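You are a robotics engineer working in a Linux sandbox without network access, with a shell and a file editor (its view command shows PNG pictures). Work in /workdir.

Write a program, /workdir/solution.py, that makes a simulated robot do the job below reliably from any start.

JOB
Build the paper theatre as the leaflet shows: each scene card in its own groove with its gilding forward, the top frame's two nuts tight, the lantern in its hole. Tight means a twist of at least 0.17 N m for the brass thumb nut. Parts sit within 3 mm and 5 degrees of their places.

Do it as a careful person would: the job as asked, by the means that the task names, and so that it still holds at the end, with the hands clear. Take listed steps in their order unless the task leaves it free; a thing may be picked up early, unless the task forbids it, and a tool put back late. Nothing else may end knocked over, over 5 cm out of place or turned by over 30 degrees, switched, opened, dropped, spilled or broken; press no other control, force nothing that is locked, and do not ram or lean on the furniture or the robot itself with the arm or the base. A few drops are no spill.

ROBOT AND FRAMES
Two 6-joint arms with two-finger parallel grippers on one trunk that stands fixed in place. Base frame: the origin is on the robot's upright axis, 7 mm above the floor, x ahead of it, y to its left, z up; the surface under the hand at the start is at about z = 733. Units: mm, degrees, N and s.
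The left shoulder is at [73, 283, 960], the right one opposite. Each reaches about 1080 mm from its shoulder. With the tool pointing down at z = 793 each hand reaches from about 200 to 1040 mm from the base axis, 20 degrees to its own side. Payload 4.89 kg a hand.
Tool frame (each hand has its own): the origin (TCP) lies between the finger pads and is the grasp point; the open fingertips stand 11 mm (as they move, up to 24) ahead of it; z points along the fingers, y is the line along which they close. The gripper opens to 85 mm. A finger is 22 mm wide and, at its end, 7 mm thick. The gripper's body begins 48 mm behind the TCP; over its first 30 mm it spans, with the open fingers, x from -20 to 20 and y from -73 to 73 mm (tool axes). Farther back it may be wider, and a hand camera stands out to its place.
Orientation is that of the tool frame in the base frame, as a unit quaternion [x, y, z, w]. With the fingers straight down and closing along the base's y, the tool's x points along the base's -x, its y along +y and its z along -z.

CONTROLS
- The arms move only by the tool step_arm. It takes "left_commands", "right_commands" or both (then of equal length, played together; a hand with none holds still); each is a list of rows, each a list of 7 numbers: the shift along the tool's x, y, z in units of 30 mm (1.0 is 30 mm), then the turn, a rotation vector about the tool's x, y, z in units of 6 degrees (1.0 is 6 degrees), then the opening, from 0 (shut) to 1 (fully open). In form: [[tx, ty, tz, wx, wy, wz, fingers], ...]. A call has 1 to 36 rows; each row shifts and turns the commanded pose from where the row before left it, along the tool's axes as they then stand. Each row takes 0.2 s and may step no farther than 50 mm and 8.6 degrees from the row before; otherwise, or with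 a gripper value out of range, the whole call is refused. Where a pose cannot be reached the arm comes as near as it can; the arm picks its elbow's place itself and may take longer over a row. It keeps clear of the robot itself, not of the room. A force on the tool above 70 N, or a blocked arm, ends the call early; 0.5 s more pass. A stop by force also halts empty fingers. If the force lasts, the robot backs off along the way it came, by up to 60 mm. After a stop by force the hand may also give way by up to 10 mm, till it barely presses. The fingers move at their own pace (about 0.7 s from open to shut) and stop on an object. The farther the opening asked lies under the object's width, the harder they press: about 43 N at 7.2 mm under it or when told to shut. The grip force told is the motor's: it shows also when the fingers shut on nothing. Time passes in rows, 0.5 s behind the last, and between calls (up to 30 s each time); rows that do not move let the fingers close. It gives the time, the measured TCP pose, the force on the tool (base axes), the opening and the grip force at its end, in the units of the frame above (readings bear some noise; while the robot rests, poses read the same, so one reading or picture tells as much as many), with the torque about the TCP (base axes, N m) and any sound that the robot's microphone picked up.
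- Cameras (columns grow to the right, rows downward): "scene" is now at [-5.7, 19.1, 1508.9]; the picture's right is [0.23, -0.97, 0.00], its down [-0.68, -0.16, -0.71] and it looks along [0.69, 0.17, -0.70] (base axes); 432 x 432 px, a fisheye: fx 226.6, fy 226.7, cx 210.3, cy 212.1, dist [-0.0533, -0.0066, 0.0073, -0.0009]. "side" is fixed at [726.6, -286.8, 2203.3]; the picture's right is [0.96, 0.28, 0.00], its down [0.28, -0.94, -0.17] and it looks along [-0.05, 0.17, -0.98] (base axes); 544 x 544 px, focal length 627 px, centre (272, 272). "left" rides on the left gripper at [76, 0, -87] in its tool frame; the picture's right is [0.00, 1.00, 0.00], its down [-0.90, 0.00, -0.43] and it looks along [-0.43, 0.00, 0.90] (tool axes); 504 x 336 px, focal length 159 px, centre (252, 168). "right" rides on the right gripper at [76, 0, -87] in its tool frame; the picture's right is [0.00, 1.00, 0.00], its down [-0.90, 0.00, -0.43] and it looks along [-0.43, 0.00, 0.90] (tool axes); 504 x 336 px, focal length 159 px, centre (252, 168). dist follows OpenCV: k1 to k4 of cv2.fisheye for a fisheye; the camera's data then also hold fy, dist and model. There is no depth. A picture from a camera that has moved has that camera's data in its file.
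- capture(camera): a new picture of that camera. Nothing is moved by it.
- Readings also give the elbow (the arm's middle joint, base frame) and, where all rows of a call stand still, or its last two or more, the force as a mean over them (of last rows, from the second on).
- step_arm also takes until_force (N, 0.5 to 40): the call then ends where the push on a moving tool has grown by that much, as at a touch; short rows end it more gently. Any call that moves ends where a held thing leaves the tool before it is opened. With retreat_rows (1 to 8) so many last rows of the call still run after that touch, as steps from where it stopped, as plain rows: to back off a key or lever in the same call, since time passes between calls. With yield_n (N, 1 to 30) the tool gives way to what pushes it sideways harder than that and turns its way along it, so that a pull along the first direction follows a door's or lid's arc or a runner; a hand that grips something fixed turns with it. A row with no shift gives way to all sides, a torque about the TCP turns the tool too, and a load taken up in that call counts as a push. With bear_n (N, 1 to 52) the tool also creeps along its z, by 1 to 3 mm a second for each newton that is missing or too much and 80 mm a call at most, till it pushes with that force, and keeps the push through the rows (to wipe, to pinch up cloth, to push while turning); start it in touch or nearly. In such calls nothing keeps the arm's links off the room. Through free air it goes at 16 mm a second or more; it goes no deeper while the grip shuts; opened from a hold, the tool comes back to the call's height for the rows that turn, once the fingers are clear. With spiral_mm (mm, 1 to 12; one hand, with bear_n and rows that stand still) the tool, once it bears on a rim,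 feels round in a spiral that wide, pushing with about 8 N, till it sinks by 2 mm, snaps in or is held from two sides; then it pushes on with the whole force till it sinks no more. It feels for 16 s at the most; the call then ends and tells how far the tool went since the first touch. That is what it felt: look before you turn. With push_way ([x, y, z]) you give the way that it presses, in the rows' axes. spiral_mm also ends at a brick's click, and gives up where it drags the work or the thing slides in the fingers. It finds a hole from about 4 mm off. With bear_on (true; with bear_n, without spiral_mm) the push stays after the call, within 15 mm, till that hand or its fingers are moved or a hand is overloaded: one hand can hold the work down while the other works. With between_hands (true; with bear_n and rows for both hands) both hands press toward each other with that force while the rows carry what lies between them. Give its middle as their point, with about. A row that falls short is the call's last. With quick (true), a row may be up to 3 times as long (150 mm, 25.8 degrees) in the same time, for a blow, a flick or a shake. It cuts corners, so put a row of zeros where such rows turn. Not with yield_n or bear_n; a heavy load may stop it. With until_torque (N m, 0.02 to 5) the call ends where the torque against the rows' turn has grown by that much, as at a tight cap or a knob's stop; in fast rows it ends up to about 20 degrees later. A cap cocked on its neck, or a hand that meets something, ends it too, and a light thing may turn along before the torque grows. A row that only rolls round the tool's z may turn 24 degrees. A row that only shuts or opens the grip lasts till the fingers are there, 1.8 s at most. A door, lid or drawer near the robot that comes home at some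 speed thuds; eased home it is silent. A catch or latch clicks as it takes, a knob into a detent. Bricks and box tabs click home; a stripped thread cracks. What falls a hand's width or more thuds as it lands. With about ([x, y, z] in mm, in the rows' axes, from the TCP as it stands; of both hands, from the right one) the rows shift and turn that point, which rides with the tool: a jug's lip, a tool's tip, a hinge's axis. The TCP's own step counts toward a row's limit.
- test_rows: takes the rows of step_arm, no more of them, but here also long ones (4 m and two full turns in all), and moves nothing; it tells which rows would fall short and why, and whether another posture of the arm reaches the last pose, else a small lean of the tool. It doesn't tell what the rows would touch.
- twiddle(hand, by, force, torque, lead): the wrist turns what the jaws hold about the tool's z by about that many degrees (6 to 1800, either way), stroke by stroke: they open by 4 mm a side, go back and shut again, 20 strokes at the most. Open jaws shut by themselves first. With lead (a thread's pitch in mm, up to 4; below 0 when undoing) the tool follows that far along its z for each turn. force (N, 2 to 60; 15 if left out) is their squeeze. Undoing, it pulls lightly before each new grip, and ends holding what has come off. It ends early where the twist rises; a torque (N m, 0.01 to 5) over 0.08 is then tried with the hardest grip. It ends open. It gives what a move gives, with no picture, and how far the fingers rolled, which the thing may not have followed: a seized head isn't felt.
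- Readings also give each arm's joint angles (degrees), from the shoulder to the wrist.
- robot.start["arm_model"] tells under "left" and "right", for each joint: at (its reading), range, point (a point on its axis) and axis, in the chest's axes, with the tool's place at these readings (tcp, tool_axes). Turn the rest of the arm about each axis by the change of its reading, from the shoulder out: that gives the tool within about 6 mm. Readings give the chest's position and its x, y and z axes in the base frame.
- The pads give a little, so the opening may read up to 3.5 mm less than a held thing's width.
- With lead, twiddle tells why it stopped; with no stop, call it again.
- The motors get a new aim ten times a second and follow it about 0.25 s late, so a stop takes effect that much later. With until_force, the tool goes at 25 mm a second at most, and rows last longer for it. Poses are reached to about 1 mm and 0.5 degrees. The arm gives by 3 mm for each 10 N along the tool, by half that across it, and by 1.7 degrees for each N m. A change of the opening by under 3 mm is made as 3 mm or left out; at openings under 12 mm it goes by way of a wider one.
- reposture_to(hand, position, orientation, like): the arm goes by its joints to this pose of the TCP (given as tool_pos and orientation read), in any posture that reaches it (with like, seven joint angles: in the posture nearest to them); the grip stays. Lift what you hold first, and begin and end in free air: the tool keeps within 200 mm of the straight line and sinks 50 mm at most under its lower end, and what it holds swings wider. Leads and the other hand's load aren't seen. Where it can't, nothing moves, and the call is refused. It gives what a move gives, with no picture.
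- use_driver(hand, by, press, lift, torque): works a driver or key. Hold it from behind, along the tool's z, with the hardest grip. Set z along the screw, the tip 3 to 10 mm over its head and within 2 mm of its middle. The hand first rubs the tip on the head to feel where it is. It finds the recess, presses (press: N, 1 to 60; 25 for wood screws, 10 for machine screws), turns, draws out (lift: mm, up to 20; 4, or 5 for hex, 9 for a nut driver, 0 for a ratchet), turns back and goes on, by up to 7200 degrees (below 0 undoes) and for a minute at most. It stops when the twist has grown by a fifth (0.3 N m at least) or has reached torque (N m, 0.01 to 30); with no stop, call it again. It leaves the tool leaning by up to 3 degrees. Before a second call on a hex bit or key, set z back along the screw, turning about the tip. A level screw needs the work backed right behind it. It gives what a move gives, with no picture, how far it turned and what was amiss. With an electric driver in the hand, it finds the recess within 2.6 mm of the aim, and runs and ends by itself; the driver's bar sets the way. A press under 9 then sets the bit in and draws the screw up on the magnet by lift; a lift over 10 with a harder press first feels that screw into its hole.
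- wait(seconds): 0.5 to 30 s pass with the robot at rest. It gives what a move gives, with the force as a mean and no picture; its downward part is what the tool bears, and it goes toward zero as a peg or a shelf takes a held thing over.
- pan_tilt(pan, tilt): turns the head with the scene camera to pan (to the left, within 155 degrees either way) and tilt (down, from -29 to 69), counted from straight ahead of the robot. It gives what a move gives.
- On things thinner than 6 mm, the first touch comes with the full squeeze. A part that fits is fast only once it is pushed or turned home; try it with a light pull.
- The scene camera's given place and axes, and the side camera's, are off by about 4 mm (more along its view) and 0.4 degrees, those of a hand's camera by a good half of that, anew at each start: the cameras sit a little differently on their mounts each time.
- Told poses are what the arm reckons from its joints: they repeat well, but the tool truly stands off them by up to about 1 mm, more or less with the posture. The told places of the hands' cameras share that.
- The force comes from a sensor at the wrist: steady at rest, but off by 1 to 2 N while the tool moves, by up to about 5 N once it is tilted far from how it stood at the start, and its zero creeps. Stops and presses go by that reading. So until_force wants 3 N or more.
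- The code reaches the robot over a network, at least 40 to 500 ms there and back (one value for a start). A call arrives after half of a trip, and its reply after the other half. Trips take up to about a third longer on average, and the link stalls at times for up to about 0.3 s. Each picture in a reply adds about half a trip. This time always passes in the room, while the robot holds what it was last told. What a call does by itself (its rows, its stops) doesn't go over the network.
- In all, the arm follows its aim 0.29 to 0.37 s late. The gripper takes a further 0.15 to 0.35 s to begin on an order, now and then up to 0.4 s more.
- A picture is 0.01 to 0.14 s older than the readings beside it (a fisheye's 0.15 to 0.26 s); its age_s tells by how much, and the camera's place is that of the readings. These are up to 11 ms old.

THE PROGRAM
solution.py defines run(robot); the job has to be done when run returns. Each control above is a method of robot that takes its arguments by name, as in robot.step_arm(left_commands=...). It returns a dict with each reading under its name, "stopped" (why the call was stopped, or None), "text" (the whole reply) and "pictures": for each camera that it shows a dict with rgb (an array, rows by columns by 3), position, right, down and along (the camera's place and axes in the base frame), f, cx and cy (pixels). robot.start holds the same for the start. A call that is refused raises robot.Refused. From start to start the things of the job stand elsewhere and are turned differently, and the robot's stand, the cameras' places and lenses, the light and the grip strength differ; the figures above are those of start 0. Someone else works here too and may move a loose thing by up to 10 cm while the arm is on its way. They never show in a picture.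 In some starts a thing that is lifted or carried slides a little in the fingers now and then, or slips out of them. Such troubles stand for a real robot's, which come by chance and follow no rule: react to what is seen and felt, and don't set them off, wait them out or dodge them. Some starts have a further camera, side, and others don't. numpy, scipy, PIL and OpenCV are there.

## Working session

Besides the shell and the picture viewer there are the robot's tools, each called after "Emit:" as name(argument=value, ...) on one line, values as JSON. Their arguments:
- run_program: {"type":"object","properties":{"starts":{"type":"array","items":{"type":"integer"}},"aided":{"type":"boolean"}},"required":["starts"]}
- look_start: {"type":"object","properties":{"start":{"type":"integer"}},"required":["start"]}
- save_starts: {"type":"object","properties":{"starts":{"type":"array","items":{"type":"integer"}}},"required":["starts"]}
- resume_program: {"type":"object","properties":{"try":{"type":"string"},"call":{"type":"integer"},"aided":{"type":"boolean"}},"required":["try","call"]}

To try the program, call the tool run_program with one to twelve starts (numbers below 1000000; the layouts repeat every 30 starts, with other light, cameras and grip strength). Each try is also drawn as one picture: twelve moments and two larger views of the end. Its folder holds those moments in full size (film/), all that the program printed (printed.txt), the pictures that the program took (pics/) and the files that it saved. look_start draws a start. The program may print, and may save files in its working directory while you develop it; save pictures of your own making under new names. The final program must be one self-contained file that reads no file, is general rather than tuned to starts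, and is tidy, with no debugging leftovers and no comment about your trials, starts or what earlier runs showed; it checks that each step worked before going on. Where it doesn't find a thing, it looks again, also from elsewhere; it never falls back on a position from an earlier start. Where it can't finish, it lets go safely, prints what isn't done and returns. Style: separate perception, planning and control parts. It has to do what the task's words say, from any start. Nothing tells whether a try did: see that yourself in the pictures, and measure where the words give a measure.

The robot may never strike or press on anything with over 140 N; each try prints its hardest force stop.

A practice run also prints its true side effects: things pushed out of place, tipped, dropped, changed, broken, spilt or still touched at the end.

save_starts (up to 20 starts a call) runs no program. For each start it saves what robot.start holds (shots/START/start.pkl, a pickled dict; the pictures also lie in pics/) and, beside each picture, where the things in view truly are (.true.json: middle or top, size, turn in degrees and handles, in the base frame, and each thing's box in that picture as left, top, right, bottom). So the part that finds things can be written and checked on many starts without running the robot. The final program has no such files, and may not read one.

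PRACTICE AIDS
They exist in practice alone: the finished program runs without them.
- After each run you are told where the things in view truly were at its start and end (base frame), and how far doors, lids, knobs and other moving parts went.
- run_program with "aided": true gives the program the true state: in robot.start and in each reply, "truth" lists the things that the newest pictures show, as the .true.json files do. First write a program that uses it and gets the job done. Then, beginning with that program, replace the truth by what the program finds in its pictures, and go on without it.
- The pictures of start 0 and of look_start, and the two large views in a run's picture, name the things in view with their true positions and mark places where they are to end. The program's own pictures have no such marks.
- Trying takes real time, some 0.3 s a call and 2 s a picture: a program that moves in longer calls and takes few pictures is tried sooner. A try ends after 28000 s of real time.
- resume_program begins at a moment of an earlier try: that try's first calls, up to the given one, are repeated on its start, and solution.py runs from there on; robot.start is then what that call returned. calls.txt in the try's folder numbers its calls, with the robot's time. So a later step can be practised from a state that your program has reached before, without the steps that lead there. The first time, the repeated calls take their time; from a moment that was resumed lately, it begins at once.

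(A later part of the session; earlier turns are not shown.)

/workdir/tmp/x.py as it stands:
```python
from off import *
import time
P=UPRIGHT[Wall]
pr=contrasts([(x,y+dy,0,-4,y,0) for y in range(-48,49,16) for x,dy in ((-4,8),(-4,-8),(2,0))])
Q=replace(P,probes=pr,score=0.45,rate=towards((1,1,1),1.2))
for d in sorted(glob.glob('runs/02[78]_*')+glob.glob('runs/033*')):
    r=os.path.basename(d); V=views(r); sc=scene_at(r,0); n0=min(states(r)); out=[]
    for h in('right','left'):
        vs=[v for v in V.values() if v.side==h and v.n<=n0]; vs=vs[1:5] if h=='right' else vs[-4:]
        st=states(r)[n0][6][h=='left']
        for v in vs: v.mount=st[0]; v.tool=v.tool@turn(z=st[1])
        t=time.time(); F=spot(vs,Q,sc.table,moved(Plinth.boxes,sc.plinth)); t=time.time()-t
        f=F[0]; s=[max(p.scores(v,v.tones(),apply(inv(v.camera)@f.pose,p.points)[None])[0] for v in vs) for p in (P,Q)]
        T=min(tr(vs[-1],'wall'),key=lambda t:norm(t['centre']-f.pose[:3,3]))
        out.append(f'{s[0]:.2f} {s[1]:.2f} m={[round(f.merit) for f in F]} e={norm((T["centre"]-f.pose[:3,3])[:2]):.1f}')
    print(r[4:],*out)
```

```bash
cd /workdir && ls && wc -l src/* && cat build.sh && cat exp/x.py
```

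```text
ba1.py
ba2.py
build.sh
dev.py
dump.py
exp
kin0.py
leafrect.py
lg.sh
lib0.py
meas.py
mkres.py
off.py
pics
py
reach.py
runs
sheet.py
shots
sm.py
solution.py
src
start0
sub.py
t1.py
t2.py
t3.py
t4.py
t5.py
t6.py
t7.py
t8.py
tmp
tr.py
up.py
vis0.py
    6 src/00_about.py
  130 src/10_geometry.py
  257 src/20_kit.py
  593 src/30_vision.py
  262 src/40_planning.py
  155 src/50_control.py
  454 src/60_job.py
 1857 total
#!/bin/bash
# build.sh [final | extra files...]
cd /workdir
if [ "$1" = final ]; then cat src/*.py > solution.py; else cat src/*.py "$@" dev.py > solution.py; fi
python3 -c "import ast;ast.parse(open('solution.py').read())"
def grab(job, thing, home):
    scene = job.scene; seat = inv(scene.plinth) @ home
    plan = plan_transfer(job.arms, scene, thing, [GRIPS[thing.shape]], facing_robot([seat]) if thing.shape in (Nut, Lantern) else lambda g: [seat, seat @ turn(z=180)][:1 + (thing.shape is Frame)])
    assert job.pick(thing, plan); return plan
def drop(job, thing, where):
    plan = grab(job, thing, level(where)); arm = plan.arm
    if (inv(job.scene.plinth @ plan.seat) @ where)[0, 0] < 0 and thing.shape is Frame: where = where @ turn(z=180)
    if thing.shape in (Nut, Lantern): where = where @ inv(level(where)) @ job.scene.plinth @ plan.seat
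    job.travel(arm, where @ inv(arm.hold.measured)); w = arm.hold.grip.width; arm.hold = None
    arm.grip(w + 12); arm.move(raised(arm.pose, 30)); thing.pose = level(where); job.scene.doubt(thing); arm.look(); log('INJECTED', thing.kind, true(thing.kind))
def series(job, kind, fit, offs, near=np.eye(4)):
    scene = job.scene; thing = scene.known(kind, near)[0]; home = level(thing.pose)
    for k, off in enumerate(offs):
        if k:
            part = scene.built.pop(); thing = Thing(part.kind, scene.plinth @ part.pose, 500, CARDS.get(part.kind)); scene.loose.append(thing)
            if thing.shape is Card: thing.pose = raised(thing.pose, 5)
        drop(job, thing, off(home) if callable(off) else home @ off); fit(); print(_N[0], true(kind))
def resumed(job):
    series(job, 'wall', lambda: job.fit_wall(-1), (shift(4, -10, 20) @ turn(y=-1), shift(-12, 15, 25) @ turn(y=-8, z=3), shift(2.5, 0, 120), shift(-25, 0, 25) @ turn(y=-12)))
```

```bash
cd /workdir && cat src/60_job.py
```

```text
# ======================================================================================
# The job
# ======================================================================================

LOOKOUTS = [(x, y) for x in (-60, 130) for y in (0, 240, -240, 460, -460)]
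FARTHEST_LOOK = 200.0  # behind this, the hand would come near the leaflet
# Shifts of the aim, try by try, for a part that does not go in.
NUDGES = ((0, 0), (0, 0), (0.7, 0), (-0.7, 0), (0, 1), (0, -1), (0, 2.2), (0, -2.2))


class Job:
    def __init__(self, robot):
        readings = dict(robot.start)
        self.arms = [Arm(robot, readings, side) for side in ("right", "left")]
        self.scene = None

    # ---- getting about ----

    def park(self, arm):
        spot_aside = shift(430, arm.sign * 520, self.scene.plinth[2, 3] + 300) @ pointing_down()
        if gap_between(arm.pose, spot_aside)[0] > 20:
            arm.move(*route(self.scene, arm.pose, spot_aside, arm.load))

    def other(self, arm):
        return self.arms[arm is self.arms[0]]

    def travel(self, arm, goal):
        """Take one hand to a pose, with the other out of its way. The lantern, which would
        roll far, is carried low."""
        self.park(self.other(arm))
        arm.move(*route(self.scene, arm.pose, goal, arm.load, low=arm.carries(Lantern)))

    def look_from(self, arm, x, y, z, lean=0.0):
        """A picture with the TCP as near to this place over the plinth as the arm reaches."""
        self.travel(arm, within_reach(arm, self.scene.plinth @ shift(x, y, z) @ pointing_down(0, lean)))
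        return arm.look()

    def arm_for(self, x, y, z, rather):
        """The arm that reaches this place over the plinth; if both or neither do, the one given."""
        place = self.scene.plinth @ shift(x, y, z) @ pointing_down()
        return max((rather, *self.arms), key=lambda arm: arm.kinematics.slack(place) > 10)

    def withdraw(self):
        """Put back what is still held and take both hands out of the way."""
        for arm in self.arms:
            if arm.hold:
                self.set_down(arm)
            elif arm.asked_opening < GRIPS[Card].release:
                arm.grip(GRIPS[Card].release)
        for arm in self.arms:
            self.park(arm)

    # ---- finding things ----

    def find_plinth(self):
        table = shift(z=735)
        for lookout in (None, (650, -60), (500, 200), (500, -300)):
            for arm in self.arms:
                home = arm.pose
                if lookout:
                    arm.move(shift(*lookout, 1080) @ pointing_down())
                view = arm.look()
                arm.mount = view.mount = calibrate_mount([view])
                arm.move(home)
                for fit in spot([view], UPRIGHT[Plinth], table):
                    return level(fit.pose)
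        raise Trouble("the plinth was not found")

    def survey(self):
        for arm in self.arms:
            arm.grip(FULL_OPENING)
        scene = self.scene = Scene(self.find_plinth())
        for arm in self.arms:
            views = [self.look_from(arm, x, arm.sign * y, z)
                     for x, y, z in ((20, 60, 190), (-100, 235, 150), (-20, 235, 155), (50, 235, 150))]
            arm.mount = calibrate_mount(views)
            for view in views:
                view.mount = arm.mount
            arm.roll, plinth = calibrate_roll(views, scene.plinth)
            for view in views:
                view.tool = view.tool @ turn(z=arm.roll)
            arm.grey = colour_at(views, apply(plinth, line((-40, 0, 0), (60, 0, 0), 8)[:, :3]))
            for view in views:
                view.grey = arm.grey
            scene.plinth = level(plinth)
            scene.note(views, Wall)
            scene.note(views, Card, rows=[wall.pose[:3, 3] for wall in scene.known("wall")
                                          if (inv(plinth) @ wall.pose)[1, 3] * arm.sign > 0])
            if not scene.known("leaflet"):
                scene.note([self.look_from(arm, 0, arm.sign * 40, 190, 25)], Leaflet)
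            for shape in (Frame, Lantern, Nut):
                scene.note(views, shape)
        scene.note_slots()

    def locate(self, kind, near):
        """The loose thing of a kind that is nearest to a pose. If that is in doubt or unknown,
        looks where it was last or is glimpsed, and then all round."""
        scene, visited = self.scene, []
        hints = scene.known(kind, near)
        if hints and hints[0].merit > GLIMPSED:
            return hints[0]
        last = hints[0].pose if hints else near
        lookouts = sorted(LOOKOUTS, key=lambda place: gap_between(scene.plinth @ shift(*place), last)[0])
        for _ in range(len(LOOKOUTS) + 4):
            places = [(inv(scene.plinth) @ hint.pose)[:2, 3] for hint in hints] + lookouts
            places = [place for place in places if all(norm(place - seen) > 40 for seen in visited)]
            if not places:
                break
            visited.append(np.array(places[0]))
            views = self.look_round(*places[0])
            scene.note(views, SHAPES[kind])
            scene.note_fallen(views, kind, last)
            hints = scene.known(kind, near)
            for thing in hints:
                if thing.fallen and norm((inv(scene.plinth) @ thing.pose)[:2, 3] - visited[-1]) > 90:
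                    thing.merit = GLIMPSED
                if thing.merit > GLIMPSED:
                    scene.note_slots()
                    return thing
        raise Trouble("the part was not found")

    def look_round(self, x, y):
        """Pictures of a place of the plinth's frame from three sides."""
        arm = self.arm_for(x + 60, y, 190, rather=self.arms[int(y > 0)])
        arm.grip(FULL_OPENING)
        return [self.look_from(arm, min(x + dx, FARTHEST_LOOK), y + dy, z)
                for dx, dy, z in ((-20, 0, 190), (20, 45, 160), (75, -45, 150))]

    # ---- picking up and setting down ----

    @staticmethod
    def close_on(thing, plan, goal):
        """Close the fingers on a thing at a pose of the tool; False if they did not get it."""
        arm, grip, opening = plan.arm, plan.grip, plan.arm.asked_opening
        near = stand_off(thing, goal, min(grip.depth, 30) + 8)
        way = unit((goal - near)[:3, 3])
        arm.move(near)
        arm.settle(near, 0.6)
        if not arm.lower(goal[2, 3], 5, 2.5, way) or arm.pose[2, 3] < goal[2, 3] + 2:
            arm.grip(0)
            if grip.fits(arm.opening):
                off = six_of(inv(arm.pose) @ goal)
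                picked = shift(off[0], 0, off[2]) @ inv(plan.grasp)
                arm.hold = Hold(thing, grip, picked, picked)
                return True
            arm.grip(opening)
        arm.move(near, raised(near, 20))
        return False

    def take(self, thing, plan, goal):
        """Grip a thing and lift it; False if that failed."""
        if self.close_on(thing, plan, goal):
            plan.arm.move(raised(plan.arm.pose, plan.grip.lift), stride=6)
        return plan.arm.hold is not None

    def pick(self, thing, plan):
        """Look at a loose thing from close by and take it; False if that failed."""
        arm = plan.arm
        arm.grip(plan.grip.opening)
        self.travel(arm, stand_off(thing, thing.stance @ plan.grasp))
        there = self.scene.confirm(arm.look(), thing) or thing.shape is Card
        self.scene.loose.remove(thing)
        if not there or not self.take(thing, plan, thing.stance @ plan.grasp):
            return False
        if thing.shape in (Frame, Nut) and not self.check_hold(arm, arm.look()):
            self.set_down(arm)  # it was shifted after the look
        return arm.hold is not None

    @staticmethod
    def check_hold(arm, view):
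        """See how the held part lies in the fingers now; False if it is not seen there."""
        hold = arm.hold
        if not hold.grip.fits(arm.opening):
            raise Slipped(f"the part slipped out of the {arm.side} hand")
        measured = measure_in_hand(view, hold.thing.shape, hold.picked, hold.grip.slides)
        if measured is not None:
            hold.measured = measured
        return measured is not None

    @staticmethod
    def let_go(arm, away=(0, 0, 30)):
        arm.grip(arm.hold.grip.release)
        arm.hold = None
        arm.move(shift(*away) @ arm.pose, stride=8)

    def set_down(self, arm, place=None):
        """Set the held thing down, by default where it came from."""
        hold = arm.hold
        hold.thing.pose = place = self.scene.resting_place(hold.thing) if place is None else place
        self.travel(arm, raised(place @ inv(hold.measured), 45))
        self.check_hold(arm, arm.look())
        for dx in (0, 0.8, -0.8, 1.6, -1.6, 2.4, -2.4):  # feeling for the rack's slot
            goal = place @ shift(dx) @ inv(hold.measured)
            arm.settle(raised(goal, arm.pose[2, 3] + 5 - goal[2, 3]))
            arm.sink(goal[2, 3] - 3)
            if arm.pose[2, 3] < goal[2, 3] + 8:
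                break
        self.let_go(arm)

    def hand_over(self, first, second):
        """Hold a part that was picked up lying upright, and take it by its top with the other
        hand; False if that failed and it was laid down again."""
        giver, taker, thing = first.arm, second.arm, first.arm.hold.thing
        self.travel(giver, self.scene.plinth @ first.seat @ first.grasp)
        self.check_hold(giver, giver.look())
        upright = Thing(thing.kind, giver.pose @ giver.hold.measured)
        taker.grip(second.grip.opening)
        taker.move(*route(self.scene, taker.pose, stand_off(upright, upright.pose @ second.grasp), []))
        if not self.close_on(upright, second, upright.pose @ second.grasp):
            self.set_down(giver, thing.pose)
            return False
        taker.hold.thing, thing.fallen = thing, ()
        self.let_go(giver, -60 * giver.pose[:3, 2])
        return True

    def stand_up(self, wall):
        """Press on the top of a leaning wall and rock it upright about its foot."""
        x, y, z = (inv(self.scene.plinth) @ wall.pose)[:3, 3]
        arm = self.arm_for(x + 50, y, z + 70, rather=self.arms[int(y > 0)])
        foot = wall.pose @ shift(z=-WALL_HEIGHT)
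        tool = shift(3, 0, WALL_HEIGHT + tip_reach(0)) @ pointing_down()
        arm.grip(0)
        self.travel(arm, stand_off(wall, foot @ tool, 15))
        if arm.lower((foot @ tool)[2, 3] - 6, 3, way=arm.pose[:3, 2]):
            swing = six_of(inv(foot) @ level(foot))
            arm.press_along([foot @ nudge(share * swing) @ tool for share in np.linspace(0, 1, 30)], 4)
        arm.move(stand_off(wall, arm.pose, 30), stride=10)

    def fetch(self, thing, seats):
        """Get a thing into a hand that can put it in one of seats(grasp), and tell that hand's
        plan; None if the thing has to be looked for again."""
        scene = self.scene
        if plan := plan_transfer(self.arms, scene, thing, seating_grips(thing), seats):
            if thing.shape is Frame:  # in the hand, it will hide the theatre
                self.travel(plan.arm, raised(scene.plinth @ plan.seat @ plan.grasp, 45))
                scene.update_plinth(plan.arm.look())
            return plan if self.pick(thing, plan) else None
        if thing.shape is Wall and 5 < tilt_of(thing.stance) < 45:
            self.stand_up(thing)
            return None
        if plans := plan_hand_over(self.arms, scene, thing, seats):
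            return plans[1] if self.pick(thing, plans[0]) and self.hand_over(*plans) else None
        if thing.shape is Nut and (plan := plan_shifting(self.arms, scene, thing)):
            if self.pick(thing, plan):
                self.set_down(plan.arm, scene.plinth @ plan.seat)
            return None
        raise Trouble("the part cannot be reached")

    # ---- putting in ----

    def line_up(self, arm, seat, entry, aside):
        """Bring the held part over its seat, a little above where it enters, and tell the tool's
        pose that seats it. The first look is from aside, where the part hides less of the theatre."""
        scene, hold = self.scene, arm.hold

        def above(pose):
            return raised(pose, 30) if arm.carries(Lantern) else cruising(pose, scene.plinth, arm.load)

        self.travel(arm, above(scene.plinth @ shift(y=aside) @ seat @ inv(hold.measured)))
        view = arm.look()
        self.check_hold(arm, view)
        scene.update_plinth(view, moved(arm.load, view.tool))
        goal = scene.plinth @ seat @ inv(hold.measured)
        arm.move(above(goal), raised(goal, entry + 13), stride=15)
        view = arm.look()
        if hold.thing.shape not in (Wall, Card):  # their edges now mingle with the theatre's
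            self.check_hold(arm, view)
        scene.update_plinth(view, moved(arm.load, view.tool))
        return scene.plinth @ seat @ inv(hold.measured)

    def insert(self, arm, seat, entry, aside):
        """Lower the held part into its seat, which it enters so far above; False if it won't go."""
        shape = arm.hold.thing.shape
        for attempt, (dx, dy) in enumerate(NUDGES):
            goal = self.line_up(arm, seat, entry, aside)
            goal = shift(*self.scene.plinth[:3, :3] @ (dx, dy, 0)) @ goal
            as_picked = (self.scene.plinth @ seat @ inv(arm.hold.picked))[2, 3]
            goal[2, 3] = seated = max(goal[2, 3], as_picked)
            arm.settle(raised(goal, entry + 8))
            if arm.sink(seated + max(entry - 7, 2)):
                if attempt == 0 or shape not in (Nut, Lantern):
                    continue
                arm.bear(8, spiral_mm=4)
                if norm((arm.pose - goal)[:2, 3]) > 3.5:  # the part has tipped over, not sunk in
                    continue
            if not arm.sink(seated + 9, 6, 4.0):
                arm.sink(as_picked + arm.hold.grip.short)
            if arm.pose[2, 3] < seated + (12 if shape in (Card, Frame) else 3.5):
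                return True
        return False

    def feel_top(self, arm, place, wiggle=False):
        """Press lightly with shut fingers at a place of the plinth's frame, and tell how far above
        it they meet something. With wiggle, they work down what has caught on the way."""
        top = apply(self.scene.plinth @ place, (0, 0, tip_reach(0)))
        touch = shift(*top) @ pointing_down(heading(arm.pose))
        arm.grip(0)
        if arm.opening > 1.5:
            raise Trouble("the part sticks up out of its place")
        self.travel(arm, raised(touch, 26))
        for _ in range(4):
            arm.lower(top[2] - 3.5, 3)
            height = arm.pose[2, 3] - top[2]
            if height < 1.5:
                break
            if wiggle:
                arm.bear(8, spiral_mm=4)
                arm.move(raised(arm.pose, 6), raised(touch, height + 6), stride=15)
        arm.move(raised(touch, 30), stride=15)
        return height

    def check_seated(self, arm, kind, seat):
        """The pose in which a part stands in the theatre; None if it is not in its seat."""
        if SHAPES[kind] is Card:
            return seat if abs(self.feel_top(arm, seat)) < 2.5 else None
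        if SHAPES[kind] is Frame:  # its holes may catch on the studs
            for y in (66, -66, 66):
                arm = self.arm_for(STAGE_X, y, FRAME_TOP + 55, rather=arm)
                if abs(self.feel_top(arm, shift(STAGE_X, y, FRAME_TOP), wiggle=True)) > 2.5:
                    return None
        x, y = seat[:2, 3]
        for dx, dy, z in ((30, -0.4 * y, 160), (0, 0, 190), (-30, -0.7 * y, 160)):
            arm = self.arm_for(x + dx, y + dy, z, rather=arm)
            pose = self.scene.inspect(self.look_from(arm, x + dx, y + dy, z), kind, seat)
            if pose is not None and (np.abs(pose[:3, 3] - seat[:3, 3]) < (2, 2, 3)).all():
                return shift(*pose[:2, 3], seat[2, 3]) @ turn(z=yaw_of(pose))
        return None

    def put_in(self, plan, entry, aside):
        """Seat the held part and let go of it; if it then sits wrong, take it again and start over.
        False if it was put back or has fallen."""
        arm, thing = plan.arm, plan.arm.hold.thing
        for _ in range(4):
            if not self.insert(arm, plan.seat, entry, aside):
                self.set_down(arm)
                return False
            released, thing.fallen = arm.pose, ()
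            self.let_go(arm)
            pose = self.check_seated(arm, thing.kind, plan.seat)
            if pose is not None:
                self.scene.built.append(Thing(thing.kind, pose))
                return True
            arm.grip(plan.grip.release)
            self.travel(arm, stand_off(thing, released))
            if not self.take(thing, plan, released):
                thing.pose = self.scene.plinth @ plan.seat
                return False
        raise Trouble("the part does not sit in its place")

    def fit(self, kind, seats, entry, aside):
        """Fetch a part and put it in one of seats(grasp), which it enters so far above.
        aside(plan) tells where to look from before."""
        scene = self.scene
        for _ in range(8):
            thing = self.locate(kind, scene.plinth @ seats(np.eye(4))[0])
            try:
                plan = self.fetch(thing, seats)
                if plan and self.put_in(plan, entry, aside(plan)):
                    return
            except Slipped:
                for arm in self.arms:
                    if arm.hold:
                        thing.pose[:2, 3] = (arm.pose @ arm.hold.measured)[:2, 3]
                        arm.hold = None
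            scene.doubt(thing)
        raise Trouble("the part could not be put in")

    def fit_wall(self, side):
        seat = shift(STAGE_X, side * WALL_Y, WALL_TOP) @ turn(z=90 * side)
        self.fit("wall", lambda grasp: [seat], WALL_HEIGHT - WALL_TOP, lambda plan: -25 * side)

    def fit_card(self, name):
        x = GROOVES[list(CARDS).index(name)]
        walls = [part.pose for part in self.scene.built if part.shape is Wall]
        right, left = sorted((apply(wall, (-1, -x * np.sign(wall[1, 3]), 0)) for wall in walls), key=lambda end: end[1])
        yaw = np.degrees(np.arctan2(right[0] - left[0], left[1] - right[1]))
        seat = shift(*(left + right)[:2] / 2, CARD_HEIGHT) @ turn(z=yaw)
        self.fit(name, lambda grasp: [seat], WALL_TOP, lambda plan: -25 * np.sign(plan.grasp[1, 0]))

    def fit_frame(self):
        seats = [shift(STAGE_X, 0, FRAME_TOP) @ turn(z=yaw) for yaw in (0, 180)]
        self.fit("frame", lambda grasp: seats, STUD_TOP - WALL_TOP, lambda plan: 0)

    def fit_nut(self, side):
        top = FRAME_TOP + THREAD_TURNS * THREAD_PITCH + NUT_HEIGHT
        self.fit("nut", facing_robot([shift(STAGE_X, side * STUD_Y, top)]),
                 STUD_TOP + NUT_HEIGHT - top, lambda plan: -25 * side)

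    def fit_lantern(self):
        seat = shift(*LANTERN_HOLE, LANTERN_HEIGHT - LANTERN_PEG)
        self.fit("lantern", facing_robot([seat]), LANTERN_PEG, lambda plan: -25)

    # ---- the nuts ----

    def screw(self, nut, turns, squeeze):
        """Screw a nut down by so many turns, or till it is tight; tells whether it is."""
        scene, lowest = self.scene, FRAME_TOP + NUT_HEIGHT
        arm, pose = plan_screwing(self.arms, scene.plinth @ nut.pose)
        arm.grip(GRIPS[Nut].opening)
        self.travel(arm, raised(pose, 35))
        scene.update_plinth(arm.look())
        pose = shift(*apply(scene.plinth, nut.pose[:3, 3])[:2] - pose[:2, 3], 0) @ pose
        arm.settle(raised(pose, 15), 0.6)
        wrist, offset, tight = arm.wrist, pose[2, 3] - nut.pose[2, 3], False
        for left in range(360 * turns, 0, -720):
            arm.move(pose_of(arm.pose[:3, :3], (*pose[:2, 3], offset + nut.pose[2, 3])), stride=6)
            rolled, twist = arm.twiddle(min(left, 720), TIGHT, squeeze)
            nut.pose[2, 3] = max(lowest, nut.pose[2, 3] - THREAD_PITCH * rolled / 360)
            if twist >= TIGHT:
                nut.pose[2, 3], tight = lowest, True
                arm.twiddle(90, TIGHTEST, HARD_SQUEEZE)
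                break
        arm.move(raised(arm.pose, 30), stride=10)
        arm.unwind(wrist)
        return tight

    def tighten_nuts(self):
        """The studs stand outside the walls, so that one nut alone would lever the frame up.
        Both are run down to a turn short, and then tightened in turn, twice over."""
        first, second = (part for part in self.scene.built if part.shape is Nut)
        for nut in (first, second):
            self.screw(nut, int(THREAD_TURNS) - 1, LIGHT_SQUEEZE)
        tight = {}
        for count, nut in enumerate((second, first) * 3, 1):
            tight[nut] = self.screw(nut, 5, HARD_SQUEEZE)
            if count >= 4 and all(tight.values()):
                return
        raise Trouble("a nut turns without getting tight")


def run(robot):
    job = Job(robot)
    steps = [("finding the parts", job.survey),
             ("the left wall", job.fit_wall, 1),
             ("the right wall", job.fit_wall, -1),
             *((f"the {name} card", job.fit_card, name) for name in CARDS),
             ("the top frame", job.fit_frame),
             ("the right nut", job.fit_nut, -1),
             ("the left nut", job.fit_nut, 1),
             ("tightening the nuts", job.tighten_nuts),
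             ("the lantern", job.fit_lantern)]
    for done, (title, step, *arguments) in enumerate(steps):
        try:
            step(*arguments)
        except (Trouble, robot.Refused) as trouble:
            print(f"Stopped at {title}: {trouble}.")
            print(f"Not done: {', '.join(title for title, *_ in steps[done:])}.")
            break
    else:
        print("The theatre is built.")
    try:
        job.withdraw()
    except (Trouble, robot.Refused) as trouble:
        print(f"The hands could not be cleared: {trouble}.")
```

```bash
cd /workdir && cat src/40_planning.py src/50_control.py
```

```text
# ======================================================================================
# Planning: reach, clearance and the choice of hand and grasp
# ======================================================================================


class Kinematics:
    def __init__(self, start, side):
        model = start["arm_model"][side]
        chest = pose_of(np.array(start["chest axes"]).T, start["chest position"])
        real = norm(model["axis"], axis=1) > 0
        self.rest, self.limits = np.array(model["at"])[real], np.array(model["range"])[real]
        self.points = apply(chest, model["point"])[real]
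        self.axes = (np.array(model["axis"]) @ chest[:3, :3].T)[real]
        self.tool = chest @ pose_of(np.array(model["tool_axes"]).T, model["tcp"])

    def forward(self, joints):
        """The tool's pose and its Jacobian (turns weighted as at 300 mm)."""
        chain, lines = np.eye(4), []
        for axis, point, angle in zip(self.axes, self.points, joints - self.rest):
            lines.append((chain[:3, :3] @ axis, apply(chain, point)))
            chain = chain @ shift(*point) @ turn(*(axis * angle)) @ shift(*-point)
        tool = chain @ self.tool
        axes, points = map(np.array, zip(*lines))
        return tool, np.c_[np.cross(axes, tool[:3, 3] - points), 300 * axes].T

    def slack(self, goal):
        """Degrees left to the nearest joint limit, a straight elbow included; -1 if out of reach."""
        joints = self.rest.copy()
        for _ in range(30):
            tool, jacobian = self.forward(joints)
            spin = cv2.Rodrigues(goal[:3, :3] @ tool[:3, :3].T)[0].ravel()
            error = np.r_[goal[:3, 3] - tool[:3, 3], 300 * spin]
            if norm(error) < 1:
                return min((joints - self.limits[:, 0]).min(), (self.limits[:, 1] - joints).min())
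            step = np.degrees(np.linalg.solve(jacobian.T @ jacobian + 25 * np.eye(6), jacobian.T @ error))
            joints = np.clip(joints + step * min(1, 25 / np.abs(step).max()), *self.limits.T)
        return -1.0


@dataclass
class Grip:
    """How a shape is held."""
    width: float  # of the part between the pads
    opening: float  # of the fingers as they come
    release: float  # of the fingers as they leave
    depth: float  # of the fingertips below the part's top
    lift: float  # that takes the part clear of its rack and its neighbours
    places: list  # (x, y, yaw of the tool) in the part's frame
    leans: tuple
    slides: tuple  # how far the part may shift along and turn about the tool's axes
    short: float = -5.0  # the hand ends at least this far above where it would seat the part
    tolerance: float = 1.8  # of the width

    def fits(self, opening):
        return abs(opening - self.width) < self.tolerance

    def poses(self):
        """The tool's poses in the part's frame."""
        for (x, y, yaw), lean in itertools.product(self.places, self.leans):
            corner = 11 * np.sin(np.radians(abs(lean)))
            tips = shift(x, y, corner - self.depth) @ pointing_down(yaw, lean)
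            yield tips @ shift(z=-tip_reach(self.width))


def all_round(step):
    return [(0, 0, yaw) for yaw in range(-180, 180, step)]


GRIPS = {
    Wall: Grip(14, 34, 24, 30, 90, [(0, 28, -90), (0, -28, 90)], (0, 10, 20), (1, 0, 4, 0, 4, 0)),
    Card: Grip(3, 22, 12.5, 12, 90, [(0, 15, -90), (0, -15, 90)], (0, 8), (0.8, 0, 3, 0, 4, 0),
               short=3),
    Frame: Grip(FRAME_BAR, 37, 27, 7.5, 40, [(x, 0, yaw) for x in (57.5, -57.5) for yaw in (90, -90)],
                (0, 8, 16, -8, -16), (2, 0, 4, 4, 4, 0)),
    Nut: Grip(2 * NUT_RADIUS, 42, 34, 10, 40, all_round(15), (0, 10, 20), (0.3, 0, 4, 0, 0, 0)),
    Lantern: Grip(2 * LANTERN_RADIUS, 35, 27, 20, 40, all_round(30), (0, 10, 20), (0.3, 0, 4, 4, 4, 0)),
}


def seating_grips(thing):
    """The grips with which a thing can be put straight into its seat."""
    grip = GRIPS[thing.shape]
    if tilt_of(thing.stance) > 45:
        return []
    if thing.fallen and thing.shape in (Wall, Card):  # it may lean on its neighbour
        return [replace(grip, depth=depth) for depth in (grip.depth, 12, 6)]
    return [grip]


def rescue_grips(kind):
    """The grips with which a fallen part can be picked up: the lantern by its post, a wall or
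    card by the faces at one end, and a card by a side bar with one finger in its window."""
    shape, slides, grips = SHAPES[kind], (2, 0.5, 2, 3, 3, 3), []
    if shape is Lantern:
        grips += [Grip(5.2, 24, 20, 51.5, 40, [(x, 0, yaw)], (sense * lean,), slides, tolerance=4)
                  for yaw, sense in ((0, 1), (180, -1)) for x, lean in ((2, 70), (3.5, 80))]
    if shape in (Wall, Card):
        width, length, height = 2 * shape.boxes[0].half
        grips += [Grip(width, width + 12, width + 10, height - 18, 40,
                       [(0, side * (length / 2 - 14), 90 * side)], (lean,), slides)
                  for side in (1, -1) for lean in (-60, -72)]
    if kind in SIDE_BARS:
        width, depth = SIDE_BARS[kind]
        grips += [Grip(width, width + 18, width + 10, depth + 23, 40,
                       [(2.3 * face, side * (CARD_WIDTH - width) / 2, 0)], (-55 * face,), slides,
                       tolerance=4) for face in (1, -1) for side in (1, -1)]
    return grips


def heading(tool):
    """The yaw of a tool that points down; 0 has the camera on the robot's side."""
    return np.degrees(np.arctan2(-tool[0, 1], tool[1, 1]))


@cache
def hand_points(*openings):
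    return np.vstack([box.surface(7) for box in sum(map(finger_boxes, openings), WRIST_BOXES)])


def clearance(points, pose, obstacles):
    points = apply(pose, points)
    return min((box.distance(points).min() for box in obstacles), default=np.inf)


def stand_off(thing, tool, distance=45):
    """Where the hand comes from to grip a thing: from above, or along the fingers if it has fallen."""
    return tool @ shift(z=-distance) if thing.fallen else raised(tool, distance)


def cruising(tool, plinth, load):
    """The same pose, high enough to take the fingers and their load (boxes in the tool frame)
    over the studs, even if the load sags."""
    hang = tip_reach(0)
    for box in load:
        corners = box.surface(np.inf) @ tool[:3, :3].T
        hang = max(hang, 8 + (0.1 * norm(corners[:, :2], axis=1) - corners[:, 2]).max())
    return raised(tool, max(0, plinth[2, 3] + STUD_TOP + 12 + hang - tool[2, 3]))


@dataclass
class Plan:
    arm: object
    grip: Grip
    grasp: np.ndarray  # the tool in the part's frame
    seat: np.ndarray  # the part's goal in the plinth's frame
    merit: float


def plan_transfer(arms, scene, thing, grips, seats, holder=()):
    """The hand, the grasp and the one of seats(grasp) that leave the most room to reach and
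    to pass things by, or None. holder gives the boxes of a hand that holds the thing."""
    obstacles, best = scene.boxes(but=[thing]) + scene.racks, None
    around = [*obstacles, *holder]
    if thing.fallen:  # the fingers may touch what it lies on
        supports = [*moved(scene.theatre.boxes, scene.plinth), *scene.racks, slab(-50, -2).moved(scene.table)]
        around = moved(supports, shift(z=-6)) + scene.loose_boxes(but=[thing])
    for grip, grasp in ((grip, grasp) for grip in grips for grasp in grip.poses()):
        pick, load = thing.stance @ grasp, moved(thing.shape.boxes, inv(grasp))
        passed = [pick, stand_off(thing, pick)] if thing.fallen else [pick]
        room = min(clearance(hand_points(grip.opening, grip.width), pose, around) for pose in passed)
        for seat in seats(grasp) if room > 2 and abs(heading(pick)) <= 135 else ():
            put = scene.plinth @ seat @ grasp
            merit = min(room, 12) / 6 - max(tilt_of(pick), tilt_of(put)) / 10
            merit -= (abs(heading(pick)) + abs(heading(put))) / 360
            if abs(heading(put)) > 135 or (best and merit + 1.5 < best.merit):
                continue
            room_to_put = clearance(hand_points(grip.release), raised(put, max(grip.short, 0)), obstacles)
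            if room_to_put < -1.5:
                continue
            merit += min(room_to_put - 5, 0) / 2
            poses = [pick, put, *(cruising(pose, scene.plinth, load) for pose in (pick, put))]
            for arm in arms:
                slack = min(arm.kinematics.slack(pose) for pose in poses)
                if slack > 6 and (best is None or merit + min(slack, 45) / 30 > best.merit):
                    best = Plan(arm, grip, grasp, seat, merit + min(slack, 45) / 30)
    return best


def facing_robot(seats):
    """Seats for a round part, turned so that the hand comes from the robot's side."""
    return lambda grasp: [seat @ turn(z=yaw - heading(grasp))
                          for seat in seats for yaw in (0, 30, -30, 60, -60)]


def plan_shifting(arms, scene, nut):
    """How to set a nut down in front of the plinth, where both hands reach."""
    spots = [shift(-135, y, NUT_HEIGHT - PLINTH_HEIGHT) for y in (0, -50, 50)]
    free = [spot for spot in spots if clearance(spot[None, :3, 3], scene.plinth, scene.boxes()) > 35]
    return plan_transfer(arms, scene, nut, [GRIPS[Nut]], facing_robot(free))


def plan_hand_over(arms, scene, thing, seats):
    """A plan for one hand to pick up a lying part and hold it upright in mid-air, and one for
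    the other hand to take it from there to its seat; or None."""
    ahead = inv(scene.plinth) @ shift(scene.plinth[0, 3] - 100, 0, scene.plinth[2, 3] + 250)
    without, pairs = replace(scene, loose=[other for other in scene.loose if other is not thing]), []
    for (giver, taker), grip in itertools.product((arms, arms[::-1]), rescue_grips(thing.kind)):
        held_up = ahead @ turn(z=-65 * giver.sign - yaw_of(next(grip.poses()) @ turn(y=-90)))
        if first := plan_transfer([giver], scene, thing, [grip], lambda grasp: [held_up]):
            upright = Thing(thing.kind, scene.plinth @ held_up)
            hand = moved(finger_boxes(grip.release) + WRIST_BOXES, upright.pose @ first.grasp)
            if second := plan_transfer([taker], without, upright, seating_grips(upright), seats, hand):
                pairs.append((first, second))
    return max(pairs, key=lambda pair: pair[0].merit + pair[1].merit, default=None)


def plan_screwing(arms, nut):
    """The hand that best reaches straight down to a nut, and its pose there."""
    grasp = next(GRIPS[Nut].poses())
    poses = [shift(*apply(nut, grasp[:3, 3])) @ pointing_down(yaw) for yaw in (0, 45, -45)]
    slack, arm, pose = max(((min(arm.kinematics.slack(pose), arm.kinematics.slack(raised(pose, 40))), arm, pose)
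                            for arm in arms for pose in poses), key=lambda choice: choice[0])
    if slack < 3:
        raise Trouble("no hand reaches straight down to a nut")
    return arm, pose


def within_reach(arm, pose):
    """The pose, drawn toward the arm's shoulder as far as needed."""
    for _ in range(40):
        if arm.kinematics.slack(pose) > 10:
            break
        pose = shift(*15 * unit((arm.kinematics.points[0] - pose[:3, 3]) * (1, 1, 0))) @ pose
    return pose


def blend(a, b, share):
    """A pose between two that point down, never turning through the back."""
    yaw = heading(a) + share * (heading(b) - heading(a))
    rest_a, rest_b = (turn(z=-heading(pose))[:3, :3] @ pose[:3, :3] for pose in (a, b))
    lean = nudge(share * six_of(pose_of(rest_a.T @ rest_b, 0)))
    place = a[:3, 3] + share * (b[:3, 3] - a[:3, 3])
    return shift(*place) @ turn(z=yaw) @ pose_of(rest_a, 0) @ lean


def detour(scene, start, goal, load, obstacles):
    """Poses from start to goal that swing toward the robot as far as the obstacles require,
    and whether they clear them. load holds the boxes of what is carried, in the tool frame."""
    points = np.vstack([hand_points(40)[::6], *(box.surface(15) for box in load)])
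    needed = min(20, *(clearance(points, pose, obstacles) - 1 for pose in (start, goal)))
    for back in range(0, 241, 40):
        way = shift(*-back * scene.plinth[:3, 0])
        stops = [start, way @ start, way @ blend(start, goal, 0.5), way @ goal, goal]
        passed = [blend(a, b, share) for a, b in zip(stops, stops[1:]) for share in (0.25, 0.5, 0.75, 1)]
        if min(clearance(points, pose, obstacles) for pose in passed) > needed:
            return stops, True
    return stops, False


def route(scene, start, goal, load, low=False):
    """Poses from start to goal that go over the theatre and keep off the leaflet.
    A low route goes round the theatre's front instead, if that way is free."""
    if low:
        ends = [raised(pose, max(start[2, 3], goal[2, 3]) - pose[2, 3]) for pose in (start, goal)]
        stops, free = detour(scene, *ends, load, scene.boxes() + scene.racks)
        if free:
            return [*stops, goal]
    ends = [cruising(pose, scene.plinth, load) for pose in (start, goal)]
    leaflet = [box for thing in scene.known("leaflet") for box in thing.boxes]
    return [*detour(scene, *ends, load, leaflet)[0], goal]


# ======================================================================================
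# Control: one arm's moves, grips and pictures
# ======================================================================================

FULL_OPENING = 85.0
LIGHT_SQUEEZE, HARD_SQUEEZE = 15, 60  # N


@dataclass
class Hold:
    """A thing in a hand, with its pose in the tool frame as picked up and as last measured."""
    thing: Thing
    grip: Grip
    picked: np.ndarray
    measured: np.ndarray


class Arm:
    def __init__(self, robot, readings, side):
        self.robot, self.readings, self.side = robot, readings, side
        self.sign = 1 if side == "left" else -1
        self.kinematics = Kinematics(robot.start, side)
        self.mount, self.roll, self.grey = CAMERA_MOUNT, 0.0, np.zeros(3)
        self.asked_opening = min(self.opening, FULL_OPENING)
        self.hold = None

    @property
    def load(self):
        """The boxes of what the hand carries, in the tool frame."""
        return moved(self.hold.thing.shape.boxes, self.hold.measured) if self.hold else []

    @property
    def opening(self):
        return self.readings[f"{self.side}_grip_width"]

    @property
    def wrist(self):
        return self.readings[f"{self.side}_joint angles"][-1]

    @property
    def pose(self):
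        rotation = Rotation.from_quat(self.readings[f"{self.side}_orientation"]).as_matrix()
        return pose_of(rotation, self.readings[f"{self.side}_tool_pos"]) @ turn(z=self.roll)

    def near(self, pose):
        distance, angle = gap_between(self.pose, pose)
        return distance < 6 and angle < 2.5

    def carries(self, shape):
        return self.hold is not None and self.hold.thing.shape is shape

    def call(self, control, **arguments):
        reply = getattr(self.robot, control)(**arguments)
        self.readings.update(reply)
        return reply

    def look(self):
        picture = self.call("capture", camera=self.side)["pictures"][self.side]
        axes = np.array([picture[name] for name in ("right", "down", "along")]).T
        rotation = Rotation.from_matrix(axes @ CAMERA_MOUNT[:3, :3].T).as_matrix()
        tool = pose_of(rotation, self.pose[:3, 3]) @ turn(z=self.roll)
        centre = np.array([picture["cx"], picture["cy"]]) - 0.5
        return View(picture["rgb"].astype(np.float32), picture["f"], centre, tool, self.mount,
                    self.opening, self.grey)

    def rows_for(self, motion, stride, still=0):
        """Rows for a straight motion that is given in the gripper's axes."""
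        six = six_of(turn(z=self.roll) @ motion @ turn(z=-self.roll))
        count = int(max(1, np.ceil(norm(six[:3]) / stride), np.ceil(norm(six[3:]) / 8)))
        grip = self.asked_opening / FULL_OPENING
        rows = [[*(turn(*(six[3:] * k / count))[:3, :3].T @ six[:3] / count / 30),
                 *(six[3:] / count / 6), grip] for k in range(count)]
        return np.array(rows + [[0] * 6 + [grip]] * still).tolist()

    def play(self, rows, **options):
        """Run rows; tells why they were stopped, or None."""
        for first in range(0, len(rows), 36):
            commands = {f"{self.side}_commands": rows[first:first + 36]}
            stopped = self.call("step_arm", **commands, **options)["stopped"]
            if stopped and "left the tool" in stopped and self.hold:
                raise Slipped(f"the part slipped out of the {self.side} hand")
            if stopped:
                return stopped
        return None

    def move(self, *stops, stride=40.0):
        """Go through free air, straight from one pose to the next."""
        rows, here = [], self.pose
        for stop in stops:
            if max(gap_between(here, stop)) > 0.5:
                rows, here = rows + self.rows_for(inv(here) @ stop, stride, still=1), stop
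        stopped = self.play(rows)
        if not stopped and not self.near(stops[-1]):  # a push had held it off its aim at the start
            stopped = self.play(self.rows_for(inv(self.pose) @ stops[-1], 5), until_force=8)
        if not self.near(stops[-1]):
            raise Trouble(f"the {self.side} hand did not get where it should: {stopped or 'out of reach'}")

    def settle(self, goal, within=0.25):
        """Take out the error that the readings still show. The arm ignores very small steps,
        so each correction comes with a hop."""
        for _ in range(6):
            miss = goal[:3, 3] - self.pose[:3, 3]
            if max(norm(miss[:2]), abs(miss[2]) / 3, gap_between(self.pose, goal)[1] / 0.6) < within:
                return
            self.move(raised(goal, 3), goal, stride=15)

    def lower(self, height, force, stride=1.0, way=(0, 0, -1)):
        """Go slowly down to a height of the TCP; True if a touch ended it."""
        motion = shift(*way @ self.pose[:3, :3] * (height - self.pose[2, 3]) / way[2])
        return bool(self.play(self.rows_for(motion, stride), until_force=force))

    def bear(self, force, **options):
        """Push straight down with a steady force."""
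        way = (turn(z=self.roll)[:3, :3] @ -self.pose[2, :3]).tolist()
        self.play(self.rows_for(np.eye(4), 1.0, still=4), bear_n=force, push_way=way, **options)

    def press_along(self, path, force):
        """Follow the steps of a path of poses while pushing along the fingers."""
        rows = [row for a, b in zip(path, path[1:]) for row in self.rows_for(inv(a) @ b, 5.0)]
        self.play(rows + self.rows_for(np.eye(4), 1.0, still=4), bear_n=force)

    def sink(self, height, force=4, stride=1.0):
        """Go down to a height of the TCP, lightly pushing past what only brushes the load;
        True if something bars the way."""
        while self.pose[2, 3] > height + 1 and self.lower(height, force, stride):
            touched = self.pose[2, 3]
            if touched > height + 1:
                self.bear(5)
                if self.pose[2, 3] > touched - 1.5:
                    return True
        return False

    def grip(self, opening):
        """Drive the fingers to an opening and wait till they rest."""
        self.asked_opening = float(np.clip(opening, 0, FULL_OPENING))
        self.play(self.rows_for(np.eye(4), 1.0, still=4))

    def twiddle(self, degrees, torque, squeeze):
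        """Screw a nut down till the twist reaches the torque. Tells how far the fingers rolled
        and the twist that stopped them, 0 if none did."""
        reply = self.call("twiddle", hand=self.side, by=degrees, lead=THREAD_PITCH, torque=torque,
                          force=squeeze)
        self.asked_opening = self.opening
        stopped = reply["stopped"] or ""
        slipping = re.search(r"at about ([\d.]+) N m", stopped)
        twist = float(slipping[1]) if slipping else torque * ("rose to the torque" in stopped)
        return reply["fingers rolled"], twist

    def unwind(self, wrist):
        """Roll the tool back to a reading of the last joint."""
        sense = self.kinematics.axes[-1] @ self.kinematics.tool[:3, 2]
        half = turn(z=sense * (wrist - self.wrist) / 2)
        self.move(self.pose @ half, self.pose @ half @ half)
```

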